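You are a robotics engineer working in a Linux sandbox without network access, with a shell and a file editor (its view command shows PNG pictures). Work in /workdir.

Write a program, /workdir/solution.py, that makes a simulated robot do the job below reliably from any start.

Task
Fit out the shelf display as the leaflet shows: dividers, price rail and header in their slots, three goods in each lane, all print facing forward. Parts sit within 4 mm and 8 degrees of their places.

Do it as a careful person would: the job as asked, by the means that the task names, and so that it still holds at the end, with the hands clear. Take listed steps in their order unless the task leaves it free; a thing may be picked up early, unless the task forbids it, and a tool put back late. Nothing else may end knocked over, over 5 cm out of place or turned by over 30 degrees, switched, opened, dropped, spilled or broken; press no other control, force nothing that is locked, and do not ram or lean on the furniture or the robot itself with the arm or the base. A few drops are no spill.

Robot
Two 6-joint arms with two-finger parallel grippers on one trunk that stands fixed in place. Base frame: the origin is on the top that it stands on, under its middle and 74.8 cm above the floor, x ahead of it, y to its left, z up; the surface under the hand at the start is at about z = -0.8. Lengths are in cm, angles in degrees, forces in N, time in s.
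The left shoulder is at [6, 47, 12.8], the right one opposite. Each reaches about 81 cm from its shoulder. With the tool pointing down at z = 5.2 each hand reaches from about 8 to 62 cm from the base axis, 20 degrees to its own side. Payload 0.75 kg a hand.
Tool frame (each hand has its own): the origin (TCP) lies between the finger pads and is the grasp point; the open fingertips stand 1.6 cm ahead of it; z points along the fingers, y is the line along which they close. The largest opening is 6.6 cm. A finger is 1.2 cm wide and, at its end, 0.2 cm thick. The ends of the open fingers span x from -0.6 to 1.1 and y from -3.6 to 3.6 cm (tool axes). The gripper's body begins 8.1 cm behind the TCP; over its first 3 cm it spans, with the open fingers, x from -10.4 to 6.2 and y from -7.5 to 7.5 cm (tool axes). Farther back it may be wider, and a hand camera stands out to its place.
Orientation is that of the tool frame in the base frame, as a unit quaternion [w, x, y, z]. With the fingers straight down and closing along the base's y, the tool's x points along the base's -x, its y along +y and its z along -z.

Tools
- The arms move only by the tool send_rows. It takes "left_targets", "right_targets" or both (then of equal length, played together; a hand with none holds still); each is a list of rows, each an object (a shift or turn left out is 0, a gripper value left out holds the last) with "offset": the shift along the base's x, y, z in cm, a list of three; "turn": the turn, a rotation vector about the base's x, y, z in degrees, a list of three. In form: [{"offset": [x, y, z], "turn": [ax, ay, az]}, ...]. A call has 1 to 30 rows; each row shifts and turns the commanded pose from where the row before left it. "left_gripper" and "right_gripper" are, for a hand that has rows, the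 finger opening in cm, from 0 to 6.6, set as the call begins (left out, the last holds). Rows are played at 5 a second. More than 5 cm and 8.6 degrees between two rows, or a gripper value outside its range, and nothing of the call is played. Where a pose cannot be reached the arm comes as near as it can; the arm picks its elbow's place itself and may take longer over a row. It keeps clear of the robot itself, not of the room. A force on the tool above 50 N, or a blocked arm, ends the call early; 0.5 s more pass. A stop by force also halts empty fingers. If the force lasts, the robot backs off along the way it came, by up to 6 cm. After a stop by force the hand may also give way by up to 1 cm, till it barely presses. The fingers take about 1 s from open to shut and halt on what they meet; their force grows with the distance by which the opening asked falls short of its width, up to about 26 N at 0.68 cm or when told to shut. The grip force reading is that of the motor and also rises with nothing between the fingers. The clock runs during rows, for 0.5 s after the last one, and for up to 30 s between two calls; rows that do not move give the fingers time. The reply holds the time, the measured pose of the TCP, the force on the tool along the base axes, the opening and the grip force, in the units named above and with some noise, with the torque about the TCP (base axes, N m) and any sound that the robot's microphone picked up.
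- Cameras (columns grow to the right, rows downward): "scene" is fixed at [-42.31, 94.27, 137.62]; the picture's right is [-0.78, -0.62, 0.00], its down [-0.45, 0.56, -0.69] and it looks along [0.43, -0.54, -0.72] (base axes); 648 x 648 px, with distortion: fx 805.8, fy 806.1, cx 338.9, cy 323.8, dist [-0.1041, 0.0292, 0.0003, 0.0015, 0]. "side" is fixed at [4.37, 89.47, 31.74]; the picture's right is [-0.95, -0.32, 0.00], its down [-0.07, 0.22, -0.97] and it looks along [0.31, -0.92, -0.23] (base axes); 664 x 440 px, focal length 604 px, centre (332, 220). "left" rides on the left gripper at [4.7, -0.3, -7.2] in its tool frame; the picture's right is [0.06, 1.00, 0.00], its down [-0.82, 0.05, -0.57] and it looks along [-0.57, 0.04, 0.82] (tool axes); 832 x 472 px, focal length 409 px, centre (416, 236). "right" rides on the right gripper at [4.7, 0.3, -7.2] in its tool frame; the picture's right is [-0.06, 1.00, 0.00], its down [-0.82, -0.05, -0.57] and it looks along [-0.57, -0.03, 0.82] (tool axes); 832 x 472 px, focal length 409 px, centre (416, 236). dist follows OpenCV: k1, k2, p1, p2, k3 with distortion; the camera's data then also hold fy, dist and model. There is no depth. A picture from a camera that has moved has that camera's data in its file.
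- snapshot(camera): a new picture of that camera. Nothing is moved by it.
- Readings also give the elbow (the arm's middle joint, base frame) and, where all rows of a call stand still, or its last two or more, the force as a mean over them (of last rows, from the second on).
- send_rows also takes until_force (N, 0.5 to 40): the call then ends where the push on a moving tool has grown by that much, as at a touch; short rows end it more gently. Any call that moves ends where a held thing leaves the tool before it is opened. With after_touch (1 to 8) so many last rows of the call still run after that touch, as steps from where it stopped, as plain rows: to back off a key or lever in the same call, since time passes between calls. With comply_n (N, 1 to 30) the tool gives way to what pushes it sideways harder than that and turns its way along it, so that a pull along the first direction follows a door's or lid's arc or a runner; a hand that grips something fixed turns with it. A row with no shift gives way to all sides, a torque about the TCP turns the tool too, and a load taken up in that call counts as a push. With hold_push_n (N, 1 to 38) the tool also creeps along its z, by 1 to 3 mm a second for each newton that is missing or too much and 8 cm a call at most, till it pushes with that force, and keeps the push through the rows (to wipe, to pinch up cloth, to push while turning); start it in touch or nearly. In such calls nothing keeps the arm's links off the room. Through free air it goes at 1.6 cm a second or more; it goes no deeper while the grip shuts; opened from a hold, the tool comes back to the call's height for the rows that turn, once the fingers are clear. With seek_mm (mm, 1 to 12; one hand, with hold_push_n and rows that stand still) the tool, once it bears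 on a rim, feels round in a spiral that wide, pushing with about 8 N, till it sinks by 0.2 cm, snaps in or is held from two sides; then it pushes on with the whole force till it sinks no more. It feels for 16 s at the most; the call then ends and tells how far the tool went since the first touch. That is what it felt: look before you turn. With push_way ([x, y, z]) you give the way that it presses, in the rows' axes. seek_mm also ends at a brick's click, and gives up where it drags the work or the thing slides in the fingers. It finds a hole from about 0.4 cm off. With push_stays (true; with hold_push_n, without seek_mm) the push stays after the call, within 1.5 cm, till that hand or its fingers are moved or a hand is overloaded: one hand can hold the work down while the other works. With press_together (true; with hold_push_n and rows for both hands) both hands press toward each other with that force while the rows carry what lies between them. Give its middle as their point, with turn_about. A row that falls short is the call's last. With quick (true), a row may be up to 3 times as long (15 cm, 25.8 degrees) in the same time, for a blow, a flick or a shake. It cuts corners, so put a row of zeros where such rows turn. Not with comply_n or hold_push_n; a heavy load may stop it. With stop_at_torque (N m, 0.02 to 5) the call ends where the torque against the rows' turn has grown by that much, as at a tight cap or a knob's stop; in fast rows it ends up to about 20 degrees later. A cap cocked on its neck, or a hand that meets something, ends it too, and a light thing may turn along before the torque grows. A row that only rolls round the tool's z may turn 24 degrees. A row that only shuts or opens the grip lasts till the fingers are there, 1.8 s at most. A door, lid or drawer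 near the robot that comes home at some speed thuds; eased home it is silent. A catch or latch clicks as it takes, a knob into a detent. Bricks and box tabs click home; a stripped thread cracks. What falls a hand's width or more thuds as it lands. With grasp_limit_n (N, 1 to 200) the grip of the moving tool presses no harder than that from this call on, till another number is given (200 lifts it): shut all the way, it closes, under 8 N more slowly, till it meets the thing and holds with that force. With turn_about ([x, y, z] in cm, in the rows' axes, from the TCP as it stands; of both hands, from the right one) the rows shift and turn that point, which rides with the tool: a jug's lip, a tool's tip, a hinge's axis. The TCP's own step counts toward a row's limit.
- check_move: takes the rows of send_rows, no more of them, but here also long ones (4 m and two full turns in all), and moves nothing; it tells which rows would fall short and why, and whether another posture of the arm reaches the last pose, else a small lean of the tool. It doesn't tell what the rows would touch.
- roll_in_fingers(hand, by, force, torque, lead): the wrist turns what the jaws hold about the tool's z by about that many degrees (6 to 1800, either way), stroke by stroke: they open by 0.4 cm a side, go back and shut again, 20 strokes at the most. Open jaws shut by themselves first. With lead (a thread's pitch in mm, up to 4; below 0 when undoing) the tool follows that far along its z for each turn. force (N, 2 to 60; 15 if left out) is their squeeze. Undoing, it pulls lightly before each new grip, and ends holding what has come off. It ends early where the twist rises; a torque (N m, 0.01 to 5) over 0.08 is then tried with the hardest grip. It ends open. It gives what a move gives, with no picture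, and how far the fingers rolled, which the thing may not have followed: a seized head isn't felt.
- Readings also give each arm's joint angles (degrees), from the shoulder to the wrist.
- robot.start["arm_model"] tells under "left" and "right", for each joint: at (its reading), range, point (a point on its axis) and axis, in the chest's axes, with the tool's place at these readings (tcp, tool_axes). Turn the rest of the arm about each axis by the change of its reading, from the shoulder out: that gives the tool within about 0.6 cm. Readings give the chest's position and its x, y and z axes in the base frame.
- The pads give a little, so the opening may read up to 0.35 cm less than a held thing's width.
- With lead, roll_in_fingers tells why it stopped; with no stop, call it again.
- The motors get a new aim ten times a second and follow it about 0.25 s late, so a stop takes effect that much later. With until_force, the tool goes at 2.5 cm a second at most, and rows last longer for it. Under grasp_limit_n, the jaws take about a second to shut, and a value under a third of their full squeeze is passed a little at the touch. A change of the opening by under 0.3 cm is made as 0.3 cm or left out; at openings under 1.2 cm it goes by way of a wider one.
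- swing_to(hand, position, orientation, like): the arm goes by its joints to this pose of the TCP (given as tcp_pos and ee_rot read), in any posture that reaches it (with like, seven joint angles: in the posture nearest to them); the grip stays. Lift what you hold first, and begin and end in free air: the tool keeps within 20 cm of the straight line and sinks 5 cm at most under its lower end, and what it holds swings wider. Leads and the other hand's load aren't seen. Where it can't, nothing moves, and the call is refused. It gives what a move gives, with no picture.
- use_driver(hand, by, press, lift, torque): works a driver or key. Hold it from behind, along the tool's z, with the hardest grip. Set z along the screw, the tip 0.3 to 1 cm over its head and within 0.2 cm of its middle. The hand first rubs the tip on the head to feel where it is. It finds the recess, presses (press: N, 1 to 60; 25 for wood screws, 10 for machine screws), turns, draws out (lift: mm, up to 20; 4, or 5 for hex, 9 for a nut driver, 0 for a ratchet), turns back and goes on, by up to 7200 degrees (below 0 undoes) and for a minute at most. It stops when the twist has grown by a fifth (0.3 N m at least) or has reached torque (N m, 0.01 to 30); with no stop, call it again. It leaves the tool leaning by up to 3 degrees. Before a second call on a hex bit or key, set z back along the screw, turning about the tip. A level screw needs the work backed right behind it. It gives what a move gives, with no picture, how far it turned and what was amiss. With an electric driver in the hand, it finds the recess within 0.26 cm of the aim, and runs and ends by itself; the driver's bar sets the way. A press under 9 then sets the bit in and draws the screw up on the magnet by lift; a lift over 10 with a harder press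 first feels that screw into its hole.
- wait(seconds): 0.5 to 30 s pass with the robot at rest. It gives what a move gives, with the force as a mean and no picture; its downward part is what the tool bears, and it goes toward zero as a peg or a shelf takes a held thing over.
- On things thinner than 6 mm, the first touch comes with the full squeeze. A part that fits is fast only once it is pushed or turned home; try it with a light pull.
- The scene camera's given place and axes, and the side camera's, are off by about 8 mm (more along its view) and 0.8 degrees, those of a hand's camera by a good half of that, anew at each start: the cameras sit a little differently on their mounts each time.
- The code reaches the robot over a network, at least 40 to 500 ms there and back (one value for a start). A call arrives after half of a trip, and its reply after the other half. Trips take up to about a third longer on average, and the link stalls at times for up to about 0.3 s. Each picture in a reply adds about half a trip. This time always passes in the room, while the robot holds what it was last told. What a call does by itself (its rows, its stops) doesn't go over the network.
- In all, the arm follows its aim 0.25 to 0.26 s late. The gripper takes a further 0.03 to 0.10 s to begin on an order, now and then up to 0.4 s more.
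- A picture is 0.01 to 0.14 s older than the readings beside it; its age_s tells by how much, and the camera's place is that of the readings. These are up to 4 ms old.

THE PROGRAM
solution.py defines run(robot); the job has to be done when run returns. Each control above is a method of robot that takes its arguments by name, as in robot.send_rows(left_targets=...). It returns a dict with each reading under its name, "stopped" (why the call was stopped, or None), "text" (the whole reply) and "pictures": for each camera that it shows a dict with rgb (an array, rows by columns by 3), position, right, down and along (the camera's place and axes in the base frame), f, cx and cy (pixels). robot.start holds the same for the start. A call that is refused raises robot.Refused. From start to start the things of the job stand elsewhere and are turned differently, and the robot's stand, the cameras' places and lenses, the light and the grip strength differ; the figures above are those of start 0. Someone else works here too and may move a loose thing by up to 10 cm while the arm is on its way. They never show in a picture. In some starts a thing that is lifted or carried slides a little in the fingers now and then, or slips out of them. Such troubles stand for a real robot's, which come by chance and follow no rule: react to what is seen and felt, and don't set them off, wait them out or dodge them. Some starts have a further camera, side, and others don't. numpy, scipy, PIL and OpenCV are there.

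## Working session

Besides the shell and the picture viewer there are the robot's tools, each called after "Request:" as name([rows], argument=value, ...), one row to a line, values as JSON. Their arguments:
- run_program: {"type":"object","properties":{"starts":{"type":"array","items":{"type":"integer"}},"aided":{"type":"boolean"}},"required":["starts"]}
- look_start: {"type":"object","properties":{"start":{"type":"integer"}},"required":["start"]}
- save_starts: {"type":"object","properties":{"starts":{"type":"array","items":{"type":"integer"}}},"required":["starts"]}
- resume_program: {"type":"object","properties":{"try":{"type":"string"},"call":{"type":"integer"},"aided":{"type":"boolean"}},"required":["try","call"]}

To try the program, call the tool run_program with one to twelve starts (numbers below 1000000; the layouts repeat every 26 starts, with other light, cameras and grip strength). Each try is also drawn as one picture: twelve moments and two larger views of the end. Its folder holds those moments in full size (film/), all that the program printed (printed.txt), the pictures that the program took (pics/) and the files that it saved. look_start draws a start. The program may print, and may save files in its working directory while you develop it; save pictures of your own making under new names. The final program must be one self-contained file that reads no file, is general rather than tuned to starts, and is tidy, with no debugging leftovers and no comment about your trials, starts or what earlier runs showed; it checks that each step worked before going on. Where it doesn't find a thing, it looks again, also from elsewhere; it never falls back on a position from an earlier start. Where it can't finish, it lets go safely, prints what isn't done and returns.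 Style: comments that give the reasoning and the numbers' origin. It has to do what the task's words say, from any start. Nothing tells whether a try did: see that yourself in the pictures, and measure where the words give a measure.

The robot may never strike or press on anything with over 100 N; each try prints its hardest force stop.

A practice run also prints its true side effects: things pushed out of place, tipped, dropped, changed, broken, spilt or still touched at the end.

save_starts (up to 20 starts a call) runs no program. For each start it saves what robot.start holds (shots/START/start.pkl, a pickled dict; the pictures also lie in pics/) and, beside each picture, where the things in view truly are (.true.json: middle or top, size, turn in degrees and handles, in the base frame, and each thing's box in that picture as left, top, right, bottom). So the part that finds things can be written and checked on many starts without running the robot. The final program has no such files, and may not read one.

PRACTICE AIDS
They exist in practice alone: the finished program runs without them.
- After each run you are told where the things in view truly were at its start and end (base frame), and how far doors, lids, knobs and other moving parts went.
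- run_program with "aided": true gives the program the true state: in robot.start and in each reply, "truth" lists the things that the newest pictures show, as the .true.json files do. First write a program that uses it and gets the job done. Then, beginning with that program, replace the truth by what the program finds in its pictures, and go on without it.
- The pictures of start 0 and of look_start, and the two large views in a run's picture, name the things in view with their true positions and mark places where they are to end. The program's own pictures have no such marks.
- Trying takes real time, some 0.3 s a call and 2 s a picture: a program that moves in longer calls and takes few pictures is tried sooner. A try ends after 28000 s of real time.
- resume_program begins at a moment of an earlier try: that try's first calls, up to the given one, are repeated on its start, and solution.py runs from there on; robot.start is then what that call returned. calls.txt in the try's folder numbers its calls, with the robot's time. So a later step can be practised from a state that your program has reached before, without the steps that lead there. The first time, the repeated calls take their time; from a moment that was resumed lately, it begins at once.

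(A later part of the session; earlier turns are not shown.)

```bash
cd /workdir/dev; cat src/j_plan.py src/k_work.py
```

```text
# ---------------------------------------------------------------------------
# Choosing grips. Where no one grip serves both for taking a part and for putting
# it in place, goods are set down and taken anew, and panels change hands in the air.
# ---------------------------------------------------------------------------

RISES = np.array([0, 4.5, 8, 12, 17.0])  # out of a slot, over a divider, and at last over all goods
BACK_OFF = 5.5  # takes the fingertips well clear of a panel
RELAY_COST = 3.0  # as much as a hand tilted by 60 degrees at both ends

Grip = namedtuple("Grip", "arm grasp width cost")  # `grasp` is the tool's pose in the part's frame
Plan = namedtuple("Plan", "cost first station second", defaults=(np.inf, None, None, None))


def posture_costs(arm, tools, required, solids, gaps, strict=True):
    """What each column of tool poses costs the arm; infinite unless the first `required` poses can be had."""
    joints = arm.joints_for(tools, passes=1)
    reach = joint_room(joints)
    usable = np.flatnonzero((reach[:required] > 3 * strict).all(0))
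    room = np.full(tools.shape[1], -1.0)
    if len(usable):
        room[usable] = arm.room(joints[:2, usable], solids, gaps[usable]).min(0) + 0.25 * (not strict)
    # Tilted with its camera on top, the hand still sees what it takes, so that way is the cheaper.
    tilt = (180 - lean(tools[0])) / np.where(tools[0, :, Z, X] > 0, 50, 28)
    costs = tilt**2 + 0.3 / np.maximum(room, 0.05) + 4 / np.maximum(reach[0], 1) + 0.6 * (reach < 2).sum(0)
    return np.where(room > 0.05, costs, np.inf)


class Planner:
    def __init__(self, scene):
        self.scene, self.random = scene, np.random.default_rng(1)
        self.failures = []  # arms and tool poses that have led to a setback

    def costs(self, thing, grips, poses, in_air=False, strict=True):
        """What it costs to take or leave the thing with each grip, at one pose or at one for each."""
        scene, costs = self.scene, np.full(len(grips), np.inf)
        arms, grasps, widths, _ = map(np.array, zip(*grips))
        tools = poses @ grasps
        for arm in scene.arms:
            own = (arms == arm) & (in_air | (np.abs(tools[:, Z, Y]) < 0.15))
            if own.any() and in_air:
                costs[own] = posture_costs(arm, tools[own] @ shift(z=-np.array([[0], [BACK_OFF]])), 2,
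                                           [solid.grown(MARGIN) for solid in scene.obstacles(thing) + scene.goods_layer],
                                           widths[own] + 4)
            elif own.any():
                costs[own] = posture_costs(arm, shift(z=RISES[:, None]) @ tools[own], 2 if thing.kind is HEADER else 3,
                                           scene.obstacles(thing), widths[own] + 0.8, strict)
        for arm, tool in self.failures:
            costs += 1.5 * (arms == arm) * np.exp(-(stride(tools, tool) / 12)**2)
        return costs

    def carrying(self, grips, starts, ends):
        """What it costs to carry the thing between these poses with each grip."""
        arms, grasps, _, _ = map(np.array, zip(*grips))
        costs = np.zeros(len(grips))
        for arm in set(arms):
            own = arms == arm
            costs[own] = travel(*(arm.joints_for((poses @ grasps)[own], passes=0) for poses in (starts, ends))) / 100
        return np.nan_to_num(costs**2, nan=np.inf)

    def plan(self, thing, goal):
        """The cheapest way to get the thing to `goal`, from where it stands or as it is held."""
        every = [Grip(arm, *each) for arm in self.scene.arms for each in zip(*thing.grasps())]
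        own = np.array([grip.cost for grip in every])
        # A panel goes into its slots best from an upright hand at its middle.
        care = 3 if thing.kind in PANELS else 1
        leaving = care * (own + self.costs(thing, every, goal))
        if holder := self.scene.holder(thing):
            firsts, taking = [holder.grip_used._replace(grasp=inverse(holder.hold))], np.zeros(1)
            direct = care * (firsts[0].cost + self.costs(thing, firsts, goal, strict=False))
        else:
            firsts, taking = every, own + self.costs(thing, every, thing.pose)
            direct = taking + leaving
        direct += self.carrying(firsts, thing.pose, goal)
        best = Plan(direct.min(), firsts[direct.argmin()])
        if best.cost > taking.min() + leaving.min() + RELAY_COST:
            best = min(best, self.relay(thing, goal, firsts, taking, every, leaving), key=lambda plan: plan.cost)
        return best

    def relay(self, thing, goal, firsts, taking, seconds, leaving):
        """The cheapest of many random ways to change from one of the first grips to one of the second."""
        in_air, count = thing.kind in PANELS, 2500
        rows, columns = (np.argsort(costs)[:min(80, np.isfinite(costs).sum())] for costs in (taking, leaving))
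        firsts, seconds = [firsts[k] for k in rows], [seconds[k] for k in columns]
        pairs = taking[rows, None] + leaving[columns]
        if in_air:
            arms, grasps, _, _ = map(np.array, zip(*seconds))
            balls = hand_balls(grasps, 3.0)
            for row, first in zip(pairs, firsts):
                row[(arms == first.arm) | (room_among(hand_solids(first.grasp, 3.0), *balls) < 0.8)] = np.inf
        if not np.isfinite(pairs).any():
            return Plan()
        odds = np.exp((pairs.min() - pairs.ravel()) / 1.5)
        row, column = np.divmod(self.random.choice(pairs.size, count, p=odds / odds.sum()), len(seconds))
        stations, costs = self.stations(thing, count)
        costs += RELAY_COST + pairs[row, column]
        for grips, chosen, end in ((firsts, row, thing.pose), (seconds, column, goal)):
            if (alive := np.isfinite(costs)).any():
                some = [grips[k] for k in chosen[alive]]
                costs[alive] += 0.5 * self.costs(thing, some, stations[alive], in_air) + self.carrying(some, stations[alive], end)
        for k in np.argsort(costs)[:np.isfinite(costs).sum()]:
            plan = Plan(costs[k], firsts[row[k]], stations[k], seconds[column[k]])
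            if not in_air or arms_apart(plan):
                return plan
        return Plan()

    def blocker(self, thing, goal, loose):
        """The one of the `loose` goods that had better be moved out of the thing's way first, or None."""
        cost, things = self.plan(thing, goal).cost, self.scene.things
        if cost < 3 * RELAY_COST or not loose:
            return None
        nearest, without = sorted(loose, key=lambda good: min(apart(good.pose, thing.pose), apart(good.pose, goal)))[:4], []
        for good in nearest:
            things.remove(good)
            without.append(self.plan(thing, goal).cost)
            things.append(good)
        return nearest[np.argmin(without)] if min(without) + 1.5 * RELAY_COST <= cost else None

    def siding(self, good, places):
        """A free spot for the good, out of the way of work at these places."""
        spots, costs = self.stations(good, 300)
        costs += np.maximum(20 - apart(spots[:, None], np.array(places)), 0).sum(1)
        return min(spots[np.argsort(costs)[:40:5]], key=lambda spot: self.plan(good, spot).cost)

    def stations(self, thing, count):
        """Random poses for changing grips, and their costs: free spots of the table, or the air over it."""
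        scene, uniform = self.scene, self.random.uniform
        if thing.kind in PANELS:
            poses = (scene.bench @ shift(uniform(-18, 4, count), uniform(-22, 26, count), uniform(18, 30, count))
                     @ turn(Z, uniform(0, 360, count)) @ turn(X, uniform(-35, 35, count)))
            balls = thing.balls(np.eye(4))
            room = room_among(scene.obstacles(thing) + scene.goods_layer, place(poses, balls[:, :3]), balls[:, 3])
            return poses, np.where(room > MARGIN + 0.5, (lean(poses) / 40)**2, np.inf)
        spots = scene.bench @ shift(uniform(-30, 12, 4 * count), uniform(-40, 30, 4 * count))
        room = room_among(scene.screens(thing), place(spots, [[0, 0, 1], [0, 0, 8], [0, 0, 15]]), 3.5 + 1.5)
        best = np.argsort(-room)[:count]
        poses = spots[best] @ turn(Z, uniform(0, 360, count))
        return poses, np.where(room[best] > 0, apart(poses, scene.bench) / 30 - room[best] / FAR + 1, np.inf)


def arms_apart(plan):
    giver, taker = plan.first.arm, plan.second.arm
    joints = [grip.arm.joints_for(plan.station @ grip.grasp @ shift(z=-np.array([0, BACK_OFF]))) for grip in plan[1::2]]
    return all(taker.room(joints[1], giver.solids(posture, 3.0), 3.0).min() > 0.7 for posture in joints[0])


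# ---------------------------------------------------------------------------
# Handling the parts.
# ---------------------------------------------------------------------------

# Grip forces in N. The box is a light carton; the panels are solid and get all that the fingers have.
SQUEEZE = {BOX: 6, CAN: 12, BOTTLE: 12, **dict.fromkeys(PANELS, 200)}
# Where to try a panel's tabs, across and along the slots, in steps as wide as their bevelled tips forgive.
PROBES = ((0, 0), (0, 0), (0.2, 0), (-0.2, 0), (0, 0.25), (0, -0.25), (0.4, 0), (-0.4, 0),
          *itertools.product((0.2, -0.2), (0.25, -0.25)))


class Worker:
    def __init__(self, scene, mover):
        self.scene, self.mover = scene, mover

    def overhead(self, arm, tool):
        """The tool pose straight above `tool` that is higher than the goods, or the highest that the arm can have."""
        scene, tools = self.scene, shift(z=np.arange(22.0)) @ tool
        joints = np.nan_to_num(arm.joints_for(tools))
        rooms = arm.room(joints, scene.obstacles(arm.load), arm.gap)
        possible = np.cumprod((joint_room(joints) > 0) & (rooms > min(rooms[0], 1) - 0.4)).sum()
        centres, radii = hand_balls(tools, arm.gap, arm.load_balls)
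        clear = np.minimum((centres[..., Z] - radii).min(-1) - origin(scene.bench)[Z] - BOTTLE.height * scene.scale,
                           room_among(scene.parts(arm.load), centres, radii))
        return tools[min(max(possible - 1, 0), (clear < MARGIN).sum())]

    def come_over(self, arm, tool):
        top = self.overhead(arm, tool)
        self.mover.make_room(arm, blend(tool, top, [0, 0.5, 1]))
        self.mover.go(arm, arm.joints_for(top))

    def rise(self, arm):
        """Lift the hand straight up, slowly as long as it is among other things."""
        start, top = arm.tool, self.overhead(arm, arm.tool)
        if stride(start, top) > 5:
            arm.glide(shift(z=4) @ start, 0.6, free=False)
        if stride(start, top) > 0:
            arm.glide(top, 1.5, free=False)

    def close_on(self, thing, grip):
        arm, before = grip.arm, grip.arm.gap
        arm.grip(0, grasp_limit_n=SQUEEZE[thing.kind])
        if not arm.grips(grip.width):
            arm.grip(before)
            raise Setback(f"the fingers found no hold on a {thing.kind.name}")
        arm.load, arm.hold, arm.grip_used = thing, inverse(grip.grasp), grip

    def recover(self):
        """After a setback, feel what the hands still hold and lift them clear."""
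        arms = self.scene.arms
        arms[0].link.call("wait", seconds=1.5)  # fingers that have lost their load shut within this time
        for arm in arms:
            if arm.load is not None and not arm.grips(arm.grip_used.width):
                arm.load = None
        for arm in arms:
            with suppress(Setback):
                self.rise(arm)

    def last_look(self, arm, thing):
        """Check from just before the thing that it is still there; this also cancels the arm's own error."""
        view, screens, known = self.mover.snap(arm), self.scene.screens(thing), thing.pose
        if view.sees(thing.outline(known), screens).mean() > 0.2:
            if thing.fit([view], MEASURED, screens) < 0.3 or apart(thing.pose, known) > 0.9:
                thing.pose = known
                raise Setback(f"a {thing.kind.name} has moved")

    def pick(self, thing, grip):
        arm, tool = grip.arm, thing.pose @ grip.grasp
        # The fingers open so far that they have as much room to the thing as to its neighbours.
        gaps = np.minimum(grip.width + np.array([1.7, 1.25, 0.8]), WIDEST)
        rooms = arm.room(arm.joints_for(np.array([tool] * 3)), self.scene.obstacles(thing), gaps)
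        arm.grip(gaps[np.minimum(rooms, (gaps - grip.width) / 2).argmax()])
        self.come_over(arm, tool)
        height = thing.outline(thing.pose)[:, Z].max() + 3.5 - origin(tool)[Z]
        if origin(arm.tool)[Z] > origin(tool)[Z] + height + 1:
            arm.glide(shift(z=height) @ tool, 1.5)
        self.last_look(arm, thing)
        thing.home, tool = thing.pose, thing.pose @ grip.grasp
        arm.settle(shift(z=min(height - 1, origin(arm.tool)[Z] - origin(tool)[Z])) @ tool, within=0.2)
        arm.settle(tool)
        self.close_on(thing, grip)
        self.rise(arm)

    def release(self, arm, pose):
        gap = arm.grip_used.width + (1.3 if arm.load.kind in PANELS else 0.7)
        arm.load.pose, arm.load = pose, None
        arm.grip(gap)

    def hand_over(self, thing, plan):
        giver, taker = plan.first.arm, plan.second.arm
        tool = plan.station @ inverse(giver.hold)
        self.mover.make_room(giver, tool[None])
        self.mover.go(giver, giver.joints_for(tool))
        views = [self.mover.snap(giver)] + self.watch(giver, thing.outline(thing.pose), [])
        self.measure_hold(giver, views)
        self.mover.go(taker, taker.joints_for(thing.pose @ plan.second.grasp @ shift(z=-BACK_OFF)))
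        self.last_look(taker, thing)
        taker.grip(2.0)
        taker.settle(thing.pose @ plan.second.grasp)
        self.close_on(thing, plan.second)
        self.release(giver, thing.pose)
        giver.glide(giver.tool @ shift(z=-BACK_OFF), 0.8, free=False)

    def watch(self, arm, points, tools):
        """Have the other hand look at the arm's load, from where it won't be in the way of these tool poses."""
        thing, other = arm.load, self.scene.other(arm)
        keep_off = [solid.grown(1) for tool in tools for solid in arm.solids(arm.joints_for(tool))]
        front = heading(thing.pose) + 180
        for spread in (50 if thing.kind in GOODS else 180, 180):
            if views := self.mover.look(other, points, (17, 36), elevation=(15, 60), azimuth=(front - spread, front + spread),
                                        subject=thing, keep_off=keep_off):
                return views
        return []

    def measure_hold(self, arm, views):
        thing, hold = arm.load, squared(arm.hold, arm.grip_used.grasp)
        thing.pose = arm.tool @ hold
        slides = np.array([0, -1.3, 1.3])
        starts = shift(y=slides) if thing.kind in PANELS else shift(z=slides)
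        if thing.locate(views, held(hold), self.scene.screens(thing), starts).edges > 0.33:
            arm.hold = inverse(arm.tool) @ thing.pose
        thing.pose = arm.tool @ arm.hold

    def bring(self, arm, goal, entry):
        """Carry the load to `entry`, above its goal, and measure how it sits in the hand. Gives the arms that see it."""
        thing = arm.load
        self.come_over(arm, shift(z=origin(goal)[Z] - origin(entry)[Z]) @ entry @ inverse(arm.hold))
        arm.glide(entry @ inverse(arm.hold), 1.5)
        tool = goal @ inverse(arm.hold)
        views = self.watch(arm, np.vstack([thing.outline(thing.pose), thing.outline(goal)]), [tool, self.overhead(arm, tool)])
        views.append(self.mover.snap(arm))
        self.measure_hold(arm, views)
        if stride(tool, goal @ inverse(arm.hold)) > 3:  # the hand may no longer fit where it was to go
            raise Setback(f"the {thing.kind.name} has swivelled in the fingers")
        return [view.arm for view in views]

    def put(self, arm, pose, within=0.12):
        arm.settle(pose @ inverse(arm.hold), origin(arm.hold), within)

    def roomiest(self, good, goal):
        """The pose near `goal` at which the good keeps farthest from its neighbours, as they really stand."""
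        x, y = grid(*[np.linspace(-0.6, 0.6, 13)] * 2)
        skin = place(goal @ shift(x, y, 0.5), good.kind.shape.edges[::3, :3] * good.scale)
        # Brushing past another good does no harm, while landing on the rim of a panel stops it.
        cramp = sum(np.exp(-solid.distance(skin).min(-1) / 0.25) * (4 if solid.half.min() < 1 else 1)
                    for solid in self.scene.screens(good) if solid.distance(origin(goal)) < 6)
        return (goal @ shift(x, y))[np.argmin(cramp + 0.3 * (x**2 + y**2))]

    def set_down(self, arm, goal):
        """Stand the load at `goal`. It comes down where there is most room and moves over only at the last."""
        spot = self.roomiest(arm.load, goal)
        ahead = 2.0 * (apart(goal, self.scene.display) < 10)  # in a lane, it keeps off the row behind
        watchers = self.bring(arm, goal, spot @ shift(-ahead, 0, 7.5))
        self.put(arm, spot @ shift(-0.2 * ahead, 0, 5.8), 0.2)  # just over the dividers
        self.put(arm, spot @ shift(z=3.5))  # just over the price rail
        self.put(arm, spot @ shift(z=0.8), 0.5)
        self.measure_hold(arm, [self.mover.snap(each) for each in watchers])
        self.put(arm, goal @ shift(z=0.4))
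        arm.glide(goal @ shift(z=-0.15) @ inverse(arm.hold), 0.3, free=False)
        self.release(arm, goal)
        self.rise(arm)

    def insert(self, arm, goal):
        """Feel for the slots with a panel's tabs and press it home."""
        thing = arm.load
        tab = -thing.kind.bottom * thing.scale
        # It comes down a little aside: a divider ends 1 mm before the back bar, and the others pass the dividers' ends.
        aside = self.scene.display[:3, X] * (1 if thing.kind is HEADER else -1)
        watchers = self.bring(arm, goal, shift(*0.6 * aside) @ goal @ shift(z=tab + 1.7))
        for spot in goal @ shift(*np.transpose(PROBES)):
            self.put(arm, shift(*0.45 * aside) @ spot @ shift(z=tab + 0.6), 0.2)
            self.put(arm, spot @ shift(z=tab + 0.35), 0.08)
            arm.glide(spot @ shift(z=tab - 0.75) @ inverse(arm.hold), 0.2, free=False)
            if difference(goal, thing.pose)[Z] < tab - 0.3 and self.press_home(arm, spot, watchers):
                arm.glide(arm.tool, free=False)
                self.release(arm, thing.pose)
                self.rise(arm)
                return
            arm.glide(shift(z=tab + 1.2 - difference(goal, thing.pose)[Z]) @ arm.tool, 0.5, free=False)
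            self.measure_hold(arm, [self.mover.snap(each) for each in watchers])
        raise Setback(f"the tabs of the {thing.kind.name} miss their slots")

    def press_home(self, arm, goal, watchers):
        """Press the panel down until the cameras see it seated; tells whether its tabs are well in."""
        panel = arm.load
        for press in (0.5, 1.0, 1.4):  # the arm presses with some 15 N for each cm that it is kept from its aim
            arm.glide(goal @ shift(z=-press) @ inverse(arm.hold), 0.3, free=False)
            self.measure_hold(arm, [self.mover.snap(each) for each in watchers])
            standing_out = (panel.outline(panel.pose) - panel.outline(goal))[:, Z].max()
            if standing_out < 0.2:
                break
        return standing_out < 0.6
```

```bash
cd /workdir/dev; cat src/l_job.py; cat m_all.py devtools.py jd.py
```

```text
# ---------------------------------------------------------------------------
# The job, in the leaflet's order.
# ---------------------------------------------------------------------------

ROWS = (5.13, 0.0, -5.13)  # three goods share a divider's length
# The can goes in last in each row: the fingers reach it over its lower neighbours, but not them past it.
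LANES = ((BOX, -LANE), (BOTTLE, LANE), (CAN, 0.0))
# Each step: the kind of part, then x, y, z and heading of its place in the display.
STEPS = ([(DIVIDER, 0, y, 0, 90) for y in DIVIDER_LINES] + [(RAIL, RAIL_LINE, 0, 0, 0)]
         + [(kind, x, y, 0, 0) for x in ROWS for kind, y in LANES] + [(HEADER, HEADER_LINE, 0, BACK_BAR_HEIGHT, 0)])
ROUNDS = 16  # a step takes two or three rounds of looking and acting when all goes well


class Job:
    def __init__(self, robot):
        link = Link(robot)
        self.scene = Scene([Arm(link, "left"), Arm(link, "right")])
        self.mover, self.planner = Mover(self.scene), Planner(self.scene)
        self.finder, self.worker = Finder(self.scene, self.mover), Worker(self.scene, self.mover)
        self.done = {}  # the part that each finished step has put in place
        self.misses = Counter()  # how often each step's part was found a little off its place

    def goal(self, step):
        return self.scene.display @ shift(*np.multiply(step[1:4], self.scene.scale)) @ turn(Z, step[4])

    def in_place(self, thing, step, leeway=0.0):
        """Whether the thing is within its share of the 4 mm and 8 degrees allowed.

        The measuring is itself good to a millimetre, and to two in height, so goods get two thirds
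        at first, and more each time that placing them anew has not helped. Panels are set by their slots.
        """
        off = difference(self.goal(step), thing.pose) * [1, 1, 0.5, 1, 1, 1]
        share = (0.95 if thing.kind in PANELS else 0.67) + 0.15 * self.misses[step] + leeway
        return thing in self.scene.things and norm(off[:3]) < 0.4 * share and norm(off[3:]) < 8 * share

    def loads(self):
        return [thing for thing in self.scene.things if self.scene.holder(thing)]

    def spares(self, *kinds):
        return [thing for thing in self.scene.things if thing.kind in kinds and thing not in self.done.values()]

    def choose(self, kind, goal):
        spares = self.spares(kind)
        for thing in spares:
            if self.scene.holder(thing) or apart(thing.pose, goal) < 3 or len(spares) == 1:
                return thing
        return min(spares, key=lambda thing: self.planner.plan(thing, goal).cost)

    def convey(self, thing, goal):
        """Take the thing one stage on its way to `goal`: pick it up, hand it over, or put it down."""
        plan, arm = self.planner.plan(thing, goal), self.scene.holder(thing)
        if not np.isfinite(plan.cost):
            raise Setback(f"there is no way to get a {thing.kind.name} to its place")
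        end = thing.pose if arm is None else goal if plan.second is None else plan.station
        try:
            if arm is None:
                self.worker.pick(thing, plan.first)
            elif thing.kind in GOODS:
                self.worker.set_down(arm, end)
            elif plan.second is None:
                self.worker.insert(arm, end)
            else:
                self.worker.hand_over(thing, plan)
        except Setback:
            self.planner.failures.append((plan.first.arm, end @ plan.first.grasp))
            raise

    def advance(self, step):
        """Check whether the step is done, and if not, bring its part a stage nearer to its place."""
        goal = self.goal(step)
        thing = self.choose(step[0], goal)
        for load in self.loads():
            stranded = load is not thing or not np.isfinite(self.planner.plan(load, goal).cost)
            return self.convey(load, load.home if stranded else goal)
        self.finder.inspect(thing)
        if self.in_place(thing, step):
            self.done[step] = thing
            return
        self.misses[step] += apart(thing.pose, goal) < 1
        self.finder.catch_up()
        if good := self.planner.blocker(thing, goal, [good for good in self.spares(*GOODS) if good is not thing]):
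            self.finder.inspect(good)
            siding = self.planner.siding(good, [thing.pose, goal])
            self.convey(good, siding)
            good.home = siding
        else:
            self.convey(thing, goal)

    def next_step(self):
        """The first step that is not done, or None. One whose part has been pushed out of place is to be done again."""
        if not self.loads():
            self.finder.catch_up()
            self.done = {step: thing for step, thing in self.done.items() if self.in_place(thing, step, 0.3)}
        return next((step for step in STEPS if step not in self.done), None)

    def persist(self, action, *arguments):
        """Try the action again after each setback, four times at most."""
        for _ in range(3):
            try:
                return action(*arguments)
            except Setback:
                self.worker.recover()
        return action(*arguments)

    def fit_out(self):
        self.persist(self.finder.survey)
        rounds, trouble = Counter(), "a part does not stay in its place"
        while rounds[len(self.done)] < ROUNDS:
            rounds[len(self.done)] += 1
            try:
                if (step := self.next_step()) is None:
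                    return
                self.advance(step)
            except Setback as setback:
                trouble = setback
                self.worker.recover()
        raise Setback(trouble)

    def put_back(self):
        for _ in range(3):  # a panel may have to change hands on the way
            for load in self.loads():
                self.convey(load, load.home)

    def leave(self):
        """End with empty hands, high and clear of the display."""
        with suppress(Setback):
            self.persist(self.put_back)
        for arm in self.scene.arms:
            with suppress(Setback):
                self.persist(self.mover.park, arm)


def run(robot):
    job = Job(robot)
    try:
        job.fit_out()
        print("The display is fitted out.")
    except Setback as trouble:
        left = Counter(step[0].name for step in STEPS if step not in job.done)
        print(f"Stopped, as {trouble}. Not in place:", ", ".join(f"{count} x {name}" for name, count in left.items()))
    job.leave()
def main(robot):
    adv=Job.advance; rec=Worker.recover
    def advance(job,step):
        save(job,f'ck{robot.n}.pkl'); print('CK',robot.n,show(step),'t',robot.t)
        adv(job,step)
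        if step in job.done: print('OFF',step[0].name,difference(job.goal(step),job.done[step].pose))
    def recover(w):
        print('SETBACK',robot.n,sys.exc_info()[1]); rec(w)
    Job.advance=advance; Worker.recover=recover
    trace(sol)
    if robot.start['t']>1:
        R=open('/workdir/dev/resume.txt').read().split()
        job=restore(f'/workdir/runs/{R[0]}/ck{R[1]}.pkl',robot); job.scene.arms[0].link.reading=robot.start; robot.n=int(R[1])
        sol.Job=lambda r:job; Arm.reset_aim=lambda a:None; Finder.survey=lambda f:None
    sol.run(robot)
import sys,pickle,time,os
import numpy as np, cv2
cv2.setNumThreads(1)
np.set_printoptions(suppress=True,precision=2,linewidth=200)
class Pic(np.ndarray):
    pass
PATHS={}   # id-free lookup: picture fingerprint -> file
def finger(a): return (a.shape,a[::37,::41].tobytes()[:600])
class Saver(pickle.Pickler):
    def persistent_id(s,o):
        if isinstance(o,Recorder): return ('robot',)
        if type(o).__name__=='Kind': return ('kind',o.name)
        if isinstance(o,np.ndarray) and o.ndim==3 and o.dtype==np.uint8 and finger(o) in PATHS: return ('pic',PATHS[finger(o)])
class Loader(pickle.Unpickler):
    robot=None
    def persistent_load(s,p):
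        if p[0]=='robot': return s.robot
        if p[0]=='kind':
            import sol; return [k for k in sol.PANELS+sol.GOODS if k.name==p[1]][0]
        if not hasattr(s,'c'): s.c={}
        if p[1] not in s.c:
            a=np.ascontiguousarray(cv2.imread(p[1])[...,::-1]); PATHS[finger(a)]=p[1]; s.c[p[1]]=a
        return s.c[p[1]]
def save(o,name):
    with open(name,'wb') as f: Saver(f).dump(o)
def restore(name,robot=None):
    l=Loader(open(name,'rb')); l.robot=robot; return l.load()
class Recorder:
    def __init__(s,robot):
        s.r=robot; s.start=robot.start; s.Refused=robot.Refused; s.n=0; s.log=[]; s.truth=robot.start.get('truth')
        s.stdout=sys.stdout; sys.stdout=open('out.txt','w',buffering=1); s.t0=time.time(); s.t=0
        s.note(robot.start); Recorder.me=s
    def note(s,r):
        os.makedirs('own',exist_ok=True)
        for k,p in r.get('pictures',{}).items():
            f=PATHS[finger(p['rgb'])]=os.path.abspath(f'own/{s.n:03d}_{k}.png'); cv2.imwrite(f,p['rgb'][...,::-1])
    def __getattr__(s,name):
        f=getattr(s.r,name)
        def g(**a):
            s.n+=1
            r=f(**a); s.note(r)
            if 'truth' in r: s.truth=r['truth']
            s.t=r.get('t',s.t)
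            s.log.append((s.n,name,a,{k:v for k,v in r.items() if k!='pictures'}))
            return r
        return g
    def close(s):
        pickle.dump(s.log,open('log.pkl','wb'))
        print('calls',s.n,'t',s.t,'real',round(time.time()-s.t0),'cpu',round(time.process_time()))
        sys.stdout.flush(); sys.stdout=s.stdout
NAMES={'shelf divider':'divider','price rail':'price rail','header board':'header','dish soap bottle':'bottle','scouring powder can':'can','soap pad box':'box'}
def show(o):
    import sol
    if isinstance(o,sol.Arm): return o.side
    if isinstance(o,sol.Kind): return o.name
    if isinstance(o,sol.Thing): return f'{o.kind.name}{show(o.pose)}'
    if isinstance(o,sol.View): return os.path.basename(PATHS.get(finger(o.rgb),'view'))[:-4]
    if isinstance(o,sol.Solid): return f'solid{show(o.pose)}{o.half}'
    if isinstance(o,np.ndarray):
        if o.shape==(4,4): return '<%.2f %.2f %.2f h%.1f l%.1f>'%(*sol.origin(o),sol.heading(o),sol.lean(o))
        return str(o.round(2)) if o.size<=6 else f'#{o.shape}'
    if isinstance(o,(list,tuple)): return '['+','.join(show(x) for x in o)+']' if len(o)<7 else f'[{len(o)}]'
    if isinstance(o,(float,np.floating)): return '%.3f'%o
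    return str(o)[:40]
DEPTH=[0]
def trace(sol,skip=('Mover.waypoints','Mover.route','Mover.viewpoint','Mover.go','Mover.make_room','Finder.missing','Finder.idle_arms','Finder.look','Finder.locate','Planner.costs','Planner.stations','Planner.carrying','Planner.relay','Job.goal','Worker.overhead','Job.loads','Job.spares','Job.in_place','Job.persist','Job.next_step','Job.fit_out')):
    def wrap(name,f):
        if hasattr(f,'traced'): return f
        def g(*a,**k):
            R=Recorder.me; t=time.process_time(); n=R.n; d=DEPTH[0]; DEPTH[0]+=1
            head=' '.join(show(x) for x in a if not type(x).__name__ in('Mover','Finder','Planner','Worker','Job','Calibration'))
            try: r=f(*a,**k); out=show(r)+(' '+show(a[0].pose) if name[:5]=='Thing' else ''); return r
            except BaseException as e: out='!! '+repr(e); raise
            finally:
                DEPTH[0]-=1
                if not(name=='Thing.fit' and sys._getframe(1).f_code.co_name=='locate') and not(name in('Finder.catch_up','Finder.glance_around','Planner.blocker') and n==R.n and out=='None') and not(name=='Mover.snap' and d and sys._getframe(1).f_code.co_name=='look') and not(name=='Mover.park' and n==R.n): print(f'{n:4d}-{R.n:<4d}'+' '*d,name.split('.')[-1],head,'->',out,'(%.1fs)'%(time.process_time()-t) if time.process_time()-t>.5 else '')
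        g.traced=True; return g
    for c in ('Mover','Finder','Planner','Worker','Job'):
        C=getattr(sol,c,None)
        for k,f in list(vars(C).items()) if C else []:
            if callable(f) and not k.startswith('_') and f'{c}.{k}' not in skip and not isinstance(f,staticmethod): setattr(C,k,wrap(f'{c}.{k}',f))
    sol.Thing.fit=wrap('Thing.fit',sol.Thing.fit); sol.Thing.locate=wrap('Thing.locate',sol.Thing.locate); sol.Calibration.solve=wrap('Calibration.solve',sol.Calibration.solve); sol.sight_leaflet=wrap('sight_leaflet',sol.sight_leaflet)
def compare(scene,robot):
    import sol
    T={}
    for n,name,a,r in robot.log:
        for t in r.get('truth') or []: T[(t['name'],tuple(np.round(t['centre'])))]=t
    for u in scene.things:
        C=[t for t in T.values() if NAMES.get(t['name'])==u.kind.name]
        if C:
            t=min(C,key=lambda t:np.linalg.norm(np.subtract(t['centre'][:2],sol.origin(u.pose)[:2])))
            print('CMP',u.kind.name,sol.origin(u.pose)[:2]-t['centre'][:2],round(sol.wrap(sol.heading(u.pose)-t['yaw']-90,180 if u.kind.name=='divider' else 360),1))
    for t in T.values():
        if t['name']=='leaflet':
            w,d,h=t['size']; P=sol.shift(*t['centre'][:2],t['foot_top_z'][0])@sol.turn(2,t['yaw']+90); L=scene.fittings[-1]
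            print('CMP leaflet',(sol.place(L.pose,np.array([[-1,-1,-1],[-1,1,-1]])*L.half)-sol.place(P,[[-d/2,-w/2,0],[-d/2,w/2,0]])).ravel())
"""jd.py PREFIX: judge runs by the truth in their logs (aided), list setbacks"""
from rp import *
import collections
for d in sorted(glob.glob(f'/workdir/runs/{sys.argv[1]}_*'),key=lambda d:int(d.split('start')[-1].split('_')[0])):
    if not os.path.exists(d+'/log.pkl'): print(d,'no log'); continue
    R=Run(os.path.basename(d)); out=open(d+'/out.txt').read(); s=''
    if R.cks and 'fitted out' in out and R.log[max(R.log)][2].get('truth') is not None:
        j=R.job(9999); S=j.scene; P=[];Q=[];A=[];K=[]
        for st in STEPS:
            g=j.goal(st); c=place(g,[[0,0,(st[0].bottom+st[0].height)/2*S.scale]])[0]
            for n in sorted(R.log,reverse=True):
                T=[t for t in R.truth(n,st[0].name) if norm(c-t['centre'])<2.2]
                if T: break
            P.append(c);Q.append(T[0]['centre']);A.append(max(abs(wrap(T[0]['yaw']+90-heading(g))),T[0]['tilt'])); K.append(st[0])
        P=np.array(P);Q=np.array(Q); pan=np.array([k in PANELS for k in K])
        G=motion(least_squares(lambda x:((place(motion(x),P)-Q)*np.where(pan[:,None],1,[0,0,1])).ravel(),np.zeros(6),loss='cauchy',f_scale=.07).x)
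        E=norm(place(G,P)-Q,axis=1); k=np.argsort(-E)[:3]
        s='worst '+' '.join(f'{K[i].name[:3]}{i}:{E[i]:.2f}' for i in k)+f' ang {max(A):.0f}({K[int(np.argmax(A))].name[:3]})'
    notes=collections.Counter(); first={}
    for n,(name,a,r) in R.log.items():
        for l in r['text'].split('\n'):
            if l and not re.match(r'(t:|left_|right_|chest|.*joints allow|taken|hardest|stops so|heard: .*click)',l):
                k=re.sub(r'.*\(row \d+: |; short.*|; the comm.*|stopped in row \d+','',l)[:80]; notes[k]+=1; first.setdefault(k,n)
    sb=collections.defaultdict(list)
    for n,w in re.findall(r'^SETBACK (\d+) (.{0,60})',out,re.M): sb[w].append(int(n))
    print('==',os.path.basename(d),'DONE' if 'fitted out' in out else 'CRASH' if 'Traceback' in out else 'FAIL',s,re.findall(r'^calls \d+',out,re.M))
    for w,n in sb.items(): print('    SB',w,n[:4],len(n) if len(n)>4 else '')
    for w,n in notes.items(): print('    note',first[w],w,n)
```

```bash
cd /workdir/dev; cat src/c_arm.py; cat rp.py seg.sh lg.py tl.py tx.py pv.py ov.py
```

```text
# ---------------------------------------------------------------------------
# The arms: their shape, their limits, and how to get soft joints with friction
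# to where they are wanted.
# ---------------------------------------------------------------------------

WIDEST = 6.6
PAD = np.array([0.35, 0, 0.7])  # the middle of the pads in tool axes, between the TCP and the fingertips
# Inside the joints' ranges, and away from the stretched elbow and the straight wrist.
JOINT_LOW = np.array([-172, -100, 26, -172, 12, -172])
JOINT_HIGH = np.array([172, 66, 172, 172, 123, 172])

# Blocks around the arm, measured in pictures from the other hand: link, x, y and z range.
ARM_BLOCKS = [(0, (-2, 2), (-2, 2), (8, 30)),                  # upper arm
              (0, (1.5, 8), (-5, 5), (28, 32)),                # elbow
              (1, (-3, 3), (-3, 3), (2, 32)),                  # forearm
              (2, (-3.2, 3.2), (-3.2, 3.2), (-22, -13)),       # wrist
              (2, (-11.7, 1.7), (-2.4, 2.4), (-13.7, -9.3)),   # motor and bracket
              (2, (-2.8, 2.6), (-7.5, 7.5), (-10, -7.5)),      # the fingers' runner
              (2, (2.5, 7), (-1.5, 1.5), (-9.8, -6.8))]        # camera
# Cross sections of a finger: z, its x range, and its y range counted from the pad.
FINGER_SECTIONS = np.array([(1.58, -0.15, 1.1, 0.0, 0.2), (-3.7, -2.2, 2.6, 0.3, 2.6), (-7.0, -2.3, 2.7, 0.3, 2.7)])


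def finger_points():
    """Points along the long edges of the finger on the +y side."""
    sections = np.vstack([np.linspace(*FINGER_SECTIONS[:2], 8), np.linspace(*FINGER_SECTIONS[1:], 3)[1:]])
    return np.array([(x, y, z) for z, back, front, inner, outer in sections
                     for x, y in ((back, inner), (back, outer), ((back + front) / 2, outer), (front, outer), (front, inner))])


LINK_SOLIDS = [[Solid.spanning(np.eye(4), *ranges) for on, *ranges in ARM_BLOCKS if on == link] for link in range(3)]
LINK_BALLS = [np.vstack([solid.balls() for solid in solids]) for solids in LINK_SOLIDS]
SHOULDER = Solid.spanning(np.eye(4), (-3.5, 3.5), (-5.5, 5.5), (-4, 30), 2.0)
FINGER_POINTS = finger_points()


def hand_balls(tool, gap, load=None):
    """Centres and radii of the balls around the hand, and around a load whose balls are given in tool axes."""
    body = LINK_BALLS[2] if load is None else np.vstack([LINK_BALLS[2], load])
    finger = FINGER_POINTS + np.multiply.outer(gap, [[0, 0.5, 0]])
    centres = np.concatenate([place(tool, part) for part in (body[:, :3], finger, finger * [1, -1, 1])], -2)
    return centres, np.pad(body[:, 3], (0, 2 * len(FINGER_POINTS)))


def hand_solids(tool, gap):
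    solids = [solid.moved(tool) for solid in LINK_SOLIDS[2]]
    sections = np.vstack([np.linspace(*FINGER_SECTIONS[:2], 4), FINGER_SECTIONS[2]])
    for side, (thin, (z, back, front, _, outer)) in itertools.product((1, -1), zip(sections, sections[1:])):
        solids.append(Solid.spanning(tool, (back, front), sorted((side * gap / 2, side * (gap / 2 + outer))), (z, thin[0])))
    return solids


def joint_room(joints):
    """How many degrees the joints keep from their limits; below zero where they can't be had."""
    # With the hand rolled far round, its bracket meets the forearm before the wrist's own limit.
    bracket = JOINT_HIGH[4] - 0.6 * (np.abs(joints[..., 5]) - 125) - joints[..., 4]
    # Right over the shoulder, the wrist's place no longer tells the robot which way the arm is to face.
    outward = np.sin(np.radians(joints[..., 1] + 11)) + np.sin(np.radians(joints[..., 1] + joints[..., 2]))
    room = np.min([np.minimum(joints - JOINT_LOW, JOINT_HIGH - joints).min(-1), bracket, 60 * (outward - 0.25)], 0)
    return np.nan_to_num(room, nan=-90.0)


def eased(length, top_speed):
    """Shares of the way at which the rows end, with a gentle start and stop."""
    steps = np.arange(int(length / top_speed) + 3) + 1.0
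    steps = np.minimum(np.minimum(steps, steps[::-1]), 3)
    return np.cumsum(steps) / steps.sum()


class Setback(Exception):
    """A step did not go as meant; the job looks again and goes on from what it finds."""


class Lag:
    """How far each joint's aim has to lead it: by its friction, plus a part that weight takes up.

    Both are tracked by a Kalman filter, from where the joints come to rest after each move.
    """

    def __init__(self):
        # Friction as it shows in the joints' readings when a move is reversed.
        self.usual = np.array([0.3, 0.62, 0.4, 0.2, 0.12, 0.3])
        self.values = np.array([self.usual, [0, 0, -0.5, 0, 0, 0]]).T
        self.jitter = np.array([0.06, 0.08, 0.13, 0.2, 0.25, 0.25])
        self.doubt = np.array([np.diag([0.3 * friction, 0.5]) ** 2 for friction in self.values[:, 0]])

    def lead(self, push, path):
        # At the shoulder, sag and friction both grow with the moment of the outstretched arm.
        moment = np.sin(np.radians([path[:, 1] + 11, path[:, 1] + path[:, 2]])).T @ [0.92, 0.6]
        lead = self.values[:, 0] * push + self.values[:, 1]
        lead[:, 1] += 0.7 * (np.abs(moment) - 1) * self.values[1, 0] * push[:, 1] - 1.1 * moment
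        return lead

    def unsettle(self, degrees):
        self.doubt += np.diag([0.3 * degrees, degrees]) ** 2 * np.array([0.1, 1, 0.3, 0.1, 0.1, 0.1])[:, None, None]

    def learn(self, push, short_by, elbow):
        # The robot meets its aim to a millimetre, which takes more degrees the straighter the elbow is.
        jitter = self.jitter / np.sin(np.radians(elbow - 11) / 2) ** np.array([0, 1, 1, 0, 0.5, 0])
        terms = np.c_[push, np.ones(6)] * (np.abs(push[:, None]) > 0.9)
        spread = np.einsum("jab,jb->ja", self.doubt, terms)
        gain = spread / ((terms * spread).sum(1) + jitter**2)[:, None]
        self.values += gain * np.clip(short_by, -1, 1)[:, None]
        self.values[:, 0] = np.clip(self.values[:, 0], 0.4 * self.usual, 1.7 * self.usual)
        self.doubt -= gain[:, :, None] * spread[:, None]


class Link:
    """The robot together with its newest readings, which hold for both arms."""

    def __init__(self, robot):
        self.robot, self.reading = robot, robot.start

    def call(self, name, **arguments):
        try:
            self.reading = getattr(self.robot, name)(**arguments)
        except self.robot.Refused as refusal:
            raise Setback(f"the robot refused {name}: {refusal}") from refusal


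class Arm:
    def __init__(self, link, side):
        self.link, self.side = link, side
        self.shoulder = np.array([6, 47 if side == "left" else -47, 12.8])
        start = link.robot.start
        self.lens = Lens(start["pictures"][side])
        self.aim = shift(*self.read("tcp_pos"))  # the robot's commanded pose, in its own terms
        self.aim[:3, :3] = Rotation.from_matrix(np.transpose(start["arm_model"][side]["tool_axes"])).as_matrix()
        self.aim_known = False
        self.given_mount = inverse(self.aim) @ picture_pose(start["pictures"][side])
        self.drawn = np.array([shift(*self.shoulder), shift(), shift(ELBOW_STEP, 0, UPPER_ARM), shift(z=FOREARM),
                               shift(), shift(), self.given_mount])
        self.assume(np.zeros((7, 6)))
        self.lag = Lag()
        self.load = self.hold = self.grip_used = None  # what it holds, that thing's pose in the tool's frame, and how

    def read(self, name):
        return self.link.reading[f"{self.side}_{name}"]

    @property
    def read_tool(self):
        pose = shift(*self.read("tcp_pos"))
        pose[:3, :3] = Rotation.from_quat(np.roll(self.read("ee_rot"), -1)).as_matrix()
        return pose

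    @property
    def joints(self):
        # The tool's pose is given to more digits than the joint angles are.
        return drawn_joints(self.shoulder, self.read_tool)

    @property
    def tool(self):
        return self.tool_at(self.joints)

    @property
    def gap(self):
        return self.read("finger_gap")

    @property
    def pressed(self):
        """Whether the force reading is beyond what the joints' friction alone shows in free air."""
        force = self.read("force")
        return force[Z] > 6 or norm(force[:2]) > 12

    @property
    def load_balls(self):
        return None if self.load is None else self.load.balls(self.hold)

    def grips(self, width):
        """Whether the shut fingers have something this wide between them; the pads give by 1 to 3 mm."""
        return self.gap > 0.1 and abs(self.gap + 0.15 - width) < 0.55

    def assume(self, flaws):
        """Take the seats of the six joints and the camera to be off by these shifts and turns."""
        self.flaws = flaws
        *self.seats, self.mount = self.drawn @ [motion(flaw) for flaw in flaws]

    def tool_at(self, joints):
        return link_poses(self.seats, joints)[2]

    def joints_for(self, tool, passes=2):
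        """The joint readings at which the tool truly has this pose."""
        drawn = drawn_joints(self.shoulder, tool)
        joints = drawn - self.flaws[range(6), JOINT_AXES]
        for _ in range(passes):
            joints += wrap(drawn - drawn_joints(self.shoulder, self.tool_at(joints)))
        return joints

    def rooms(self, joints, solids, gap, load=None):
        """The least gaps that upper arm, forearm and hand keep from the solids, and the hand from its own shoulder."""
        *links, tool = link_poses(self.seats, joints)
        upper, fore = (room_among(solids, place(link, balls[:, :3]), balls[:, 3]) for link, balls in zip(links, LINK_BALLS))
        centres, radii = hand_balls(tool, gap, load)
        # The upper arm strays a third as far from its path as the hand does, so its room counts threefold.
        return np.stack([3 * upper, fore, room_among(solids, centres, radii),
                         room_among([SHOULDER], place(inverse(links[0]), centres), radii)], -1)

    def room(self, joints, solids, gap, load=None):
        return self.rooms(joints, solids, gap, load).min(-1)

    def solids(self, joints=None, gap=None):
        *links, tool = link_poses(self.seats, self.joints if joints is None else joints)
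        return ([solid.moved(link) for link, solids in zip(links, LINK_SOLIDS) for solid in solids]
                + hand_solids(tool, self.gap if gap is None else gap))

    def reset_aim(self):
        """Rows count from the commanded pose, which no reading gives; an absolute move makes it known."""
        aim = shift(z=0.5) @ self.read_tool
        orientation = np.roll(Rotation.from_matrix(aim[:3, :3]).as_quat(), 1)
        self.link.call("swing_to", hand=self.side, position=origin(aim).tolist(),
                       orientation=orientation.tolist(), like=self.read("joint angles"))
        self.aim, self.aim_known = aim, True

    def send(self, aims, gap=None, **options):
        """Play rows that take the robot's commanded pose through `aims`."""
        # Out of a press, the commanded pose may have more than a row's length to come back.
        aims = [*blend(self.aim, aims[0], np.linspace(0, 1, int(stride(self.aim, aims[0]) / 4.5) + 2)[1:]), *aims[1:]]
        rows = [{"offset": (origin(after) - origin(before)).tolist(), "turn": rotation_between(before, after).tolist()}
                for before, after in zip([self.aim, *aims], aims)]
        if gap is not None:
            options[f"{self.side}_gripper"] = float(np.clip(gap, 0, WIDEST))
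        for first in range(0, len(rows), 30):
            self.link.call("send_rows", **{f"{self.side}_targets": rows[first:first + 30]}, **options)
            self.aim = aims[:first + 30][-1]
            if self.load is not None:
                self.load.pose = self.tool @ self.hold
            # After a stop, or rows that fell short, the robot counts on from about where the tool is.
            if self.link.reading["stopped"] or "as far as the arm can" in self.link.reading["text"]:
                self.aim, self.aim_known = self.read_tool, False
                raise Setback(f"the {self.side} arm stopped: {self.link.reading['stopped'] or 'out of reach'}")

    def play(self, path, free=True):
        """Take the joints through `path`, a row each; `free` says that nothing will be touched."""
        if joint_room(path).min() < min(joint_room(self.joints), 0) - 2:
            raise Setback(f"the {self.side} arm cannot reach that far")
        start = self.joints
        steps = np.diff(np.vstack([start, path]), axis=0)
        # A joint with next to nothing to do is left in the middle of its friction band.
        push = np.clip(steps * len(path) / self.lag.jitter, -1, 1)
        aims = link_poses(self.drawn, path + self.lag.lead(push, path))[2]
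        self.send([*aims, aims[-1], aims[-1]])  # two still rows let it come to rest before it is read
        self.lag.unsettle(0.02 + 0.01 * norm(steps.sum(0)[1:5]))
        if free and not self.pressed:
            stuck = np.abs(self.joints - start) < 0.02  # such a joint lacks more than its short way tells
            self.lag.learn(push[-1], path[-1] - self.joints + 0.12 * stuck * push[-1], path[-1, 2])

    def sweep(self, joints, speed):
        """Go straight in joint space, `speed` cm a row at most."""
        if not self.aim_known:
            with suppress(Setback):
                self.reset_aim()
        start = self.joints
        tools = self.tool_at(np.linspace(start, joints, 9))
        length = 8 * stride(tools[:-1], tools[1:]).max()
        self.play(start + eased(length, speed)[:, None] * (joints - start))

    def glide(self, tool, speed=1.0, free=True):
        """Take the tool along a straight line."""
        self.play(self.joints_for(blend(self.tool, tool, eased(stride(self.tool, tool), speed))), free)

    def settle(self, tool, point=(0, 0, 0), within=0.1):
        """Glide to `tool`, and mend what is left until `point`, which rides with it, is in place."""
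        lag, misses = copy.deepcopy(self.lag), []
        while len(misses) < 6:
            misses.append((place(self.tool, [point]) - place(tool, [point])) * [1, 1, 0.6])
            if (norm(misses[-1]) < within * (0.9 + 0.1 * len(misses))
                    and norm(rotation_between(self.tool, tool)) < 0.7 + 3 * within):
                return
            # In free air mending moves end within 2 mm or so, now on this side and now on that.
            lasting = min(norm(np.mean(misses[-3:], 0)), norm(misses[-1])) if len(misses) > 3 else 0
            if lasting > 0.6 or self.pressed and (lasting > 0.25 or len(misses) > 1 and norm(misses[-1]) > 0.6):
                self.lag = lag
                raise Setback(f"something holds the {self.side} hand up")
            self.glide(tool)

    def grip(self, gap, **options):
        self.send([self.aim], gap, **options)
        self.lag.unsettle(0.2)  # a load may have come or gone
"""Replay helpers: rebuild views and truth of a finished run."""
import sys,pickle,glob,re,os
sys.path.insert(0,'/workdir/dev')
import sol
from sol import *
from devtools import *
from vw import sheet
class Run:
    def __init__(s,run):
        s.dir=f'/workdir/runs/{run}'; s.log={n:(name,a,r) for n,name,a,r in pickle.load(open(s.dir+'/log.pkl','rb'))}
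        s.cks=sorted(int(re.findall(r'ck(\d+)',f)[0]) for f in glob.glob(s.dir+'/ck*.pkl'))
    def job(s,n):
        s.j=restore(f'{s.dir}/ck{max([c for c in s.cks if c<=n] or s.cks[:1])}.pkl'); return s.j
    def reading(s,n):
        while 'left_tcp_pos' not in s.log[n][2]: n-=1
        return s.log[n][2]
    def view(s,n):
        side=s.log[n][1]['camera']; sc=s.j.scene; arm=[a for a in sc.arms if a.side==side][0]; arm.link.reading=s.reading(n)
        f=f'{s.dir}/own/{n:03d}_{side}.png'; rgb=np.ascontiguousarray(cv2.imread(f)[...,::-1]); PATHS[finger(rgb)]=f
        P=arm.read_tool@arm.given_mount
        return View(arm,dict(rgb=rgb,position=origin(P),right=P[:3,0],down=P[:3,1],along=P[:3,2]),arm.gap,sc.other(arm).solids())
    def truth(s,n,kind=None):
        return [t for t in s.log[n][2].get('truth') or [] if kind is None or NAMES.get(t['name'])==kind]
def overlay(v,things,screens=(),crop=False,z=2,reach=.3):
    im=cv2.resize(np.clip(v.rgb*1.2,0,255).astype(np.uint8),None,fx=z,fy=z); allp=[]
    P=lambda q:tuple(((q+.5)*z-.5).round().astype(int).tolist())
    for t in things:
        pts=place(t.pose,t.kind.shape.outline(origin(inverse(t.pose)@v.pose)/t.scale)[0]*t.scale); pts=v.project(pts[v.sees(pts,screens)]); allp+=list(pts)
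        for q in pts: cv2.circle(im,P(q),2,(0,255,255),-1)
    if crop:
        if allp: lo=np.maximum(np.min(allp,0)-35,0).astype(int)*z; hi=(np.max(allp,0)+35).astype(int)*z; im=im[lo[1]:hi[1],lo[0]:hi[0]]
        f=min(1,400/max(im.shape)); im=cv2.resize(im,None,fx=f,fy=f,interpolation=cv2.INTER_AREA)
    return im
#!/bin/bash
# seg.sh RUN a b [regex] [width]
awk -v a=$2 -v b=$3 '{split($1,p,"-"); if(p[2]>=a && p[2]<=b && p[1]>=a)print}' /workdir/runs/$1/out.txt | sed -E "s/ #\([0-9, ]*\)//g; s/ -> None//; s/ +/ /g; s/_left/L/g; s/_right/R/g" | grep -E "${4:-.}" | cut -c1-${5:-180}
"""lg.py RUN a b: readings of calls a..b in calibrated frame"""
import sys,pickle,glob,re
sys.path.insert(0,'/workdir/dev')
import sol
from sol import *
from devtools import *
run=sys.argv[1]; a,b=int(sys.argv[2]),int(sys.argv[3])
log=pickle.load(open(f'/workdir/runs/{run}/log.pkl','rb'))
ck=sorted(glob.glob(f'/workdir/runs/{run}/ck*.pkl'),key=lambda f:int(re.findall(r'ck(\d+)',f)[0]))[0]
job=restore(ck); arms={x.side:x for x in job.scene.arms}
for n,name,args,r in log:
    if a<=n<=b:
        if name!='send_rows': print(n,name,args); continue
        side='left' if 'left_targets' in args else 'right'; A=arms[side]; A.link.reading=r
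        rows=args[side+'_targets']
        print(n,side,len(rows),'d',np.sum([x['offset'] for x in rows],0),'->',show(A.tool),'F',r[side+'_force'],'gap',r[side+'_finger_gap'],r[side+'_grasp_force'],'t',r['t'],r['stopped'] or '',{k:v for k,v in args.items() if 'targets' not in k} or '', r.get('sound') or '')
"""tl.py RUN a b kind: timeline of a held part: estimates and truth, both in the goal's frame of the last insert"""
from rp import *
R=Run(sys.argv[1]); a,b=int(sys.argv[2]),int(sys.argv[3]); kind=sys.argv[4]
j=R.job(a); s=j.scene; arms={x.side:x for x in s.arms}
est={}
for l in open(R.dir+'/out.txt'):
    m=re.match(r' *(\d+)-(\d+) +(?:locate|fit) '+kind+'.* -> (.*)',l)
    if m: est.setdefault(int(m[2]),m[3])
for n in range(a,b+1):
    name,args,r=R.log[n]
    if name=='send_rows':
        side='left' if 'left_targets' in args else 'right'; A=arms[side]; A.link.reading=r; rows=args[side+'_targets']; last=A
        if len(sys.argv)>5 or R.log[n+1][0]!='send_rows' or np.abs(np.sum([x['offset'] for x in rows],0)).max()>.7: print(n,side[0],'d',np.sum([x['offset'] for x in rows],0),show(A.tool),'F',np.round(r[side+'_force']).astype(int),r[side+'_finger_gap'],r['stopped'] or '')
    elif n in est:
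        T=R.truth(n,kind)+R.truth(n-1,kind); p=np.array(re.search(r'<(\S+) (\S+) (\S+)',est[n]).groups(),float)
        t=min(T,key=lambda t:norm(np.array(t['centre'][:2])-p[:2]))
        print(n,'EST',est[n],'TRUE',t['centre'],t['yaw']+90,t['tilt'],t['foot_top_z'])
"""tx.py RUN n...: notes in the reply texts, joints, elbow in bench frame"""
import sys,pickle,glob,re
sys.path.insert(0,'/workdir/dev')
from sol import *
from devtools import *
run=sys.argv[1]
log=pickle.load(open(f'/workdir/runs/{run}/log.pkl','rb'))
ck=sorted(glob.glob(f'/workdir/runs/{run}/ck*.pkl'),key=lambda f:int(re.findall(r'ck(\d+)',f)[0]))[0]
job=restore(ck); B=inverse(job.scene.bench)
for n,name,args,r in log:
    if str(n) in sys.argv[2:]:
        print(n,[l[:330] for l in r['text'].split('\n') if not re.match(r'(t:|left_|right_|chest|.*so far|.*hardest|truly|truth)',l) and l])
        side='left' if 'left_targets' in args else 'right'
        A=[a for a in job.scene.arms if a.side==side][0]; A.link.reading=r
        up=link_poses(A.seats,A.joints)[0]
        print('   ',side,A.joints,'elbow corners(bench)',place(B@up,[[-3,-5,33],[9,-5,33]]).ravel(),'base',place(up,[[-3,-5,33]]).ravel(), 'bench',show(job.scene.bench))
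import sys,glob,cv2
sys.path.insert(0,'/workdir/dev')
from vw import sheet
F=[glob.glob(f'/workdir/runs/{sys.argv[1]}/own/{int(n):03d}_*')[0] for n in sys.argv[2:]]
sheet([cv2.imread(f)[...,::-1] for f in F],'a',1 if len(F)<2 else 2 if len(F)<7 else 3,1 if len(F)<3 else .8 if len(F)<7 else .6,labels=[f.split('/')[-1] for f in F])
"""ov.py RUN kind n...: overlay of the estimate made at call n on the views it used"""
from rp import *
R=Run(sys.argv[1]); kind=[k for k in PANELS+GOODS if k.name.endswith(sys.argv[2])][0]
ims=[];L=[]
for n in map(int,sys.argv[3:]):
    j=R.job(n); s=j.scene
    l=[l for l in open(R.dir+'/out.txt') if re.match(rf' *\d+-{n} +(locate|fit) {kind.name}',l)][0]
    V=[R.view(int(k)) for k in re.findall(r'(\d+)_(?:left|right)',l)]
    x,y,z,h,le=map(float,re.findall(r'<(\S+) (\S+) (\S+) h(\S+) l(\S+)>',l)[-1])
    T=Thing(kind,shift(x,y,z)@turn(Z,h),s.scale)
    for v in V: ims.append(overlay(v,[T],s.fittings,reach=.3)); L.append(show(v))
sheet(ims,'a',2,.45,labels=L)
```

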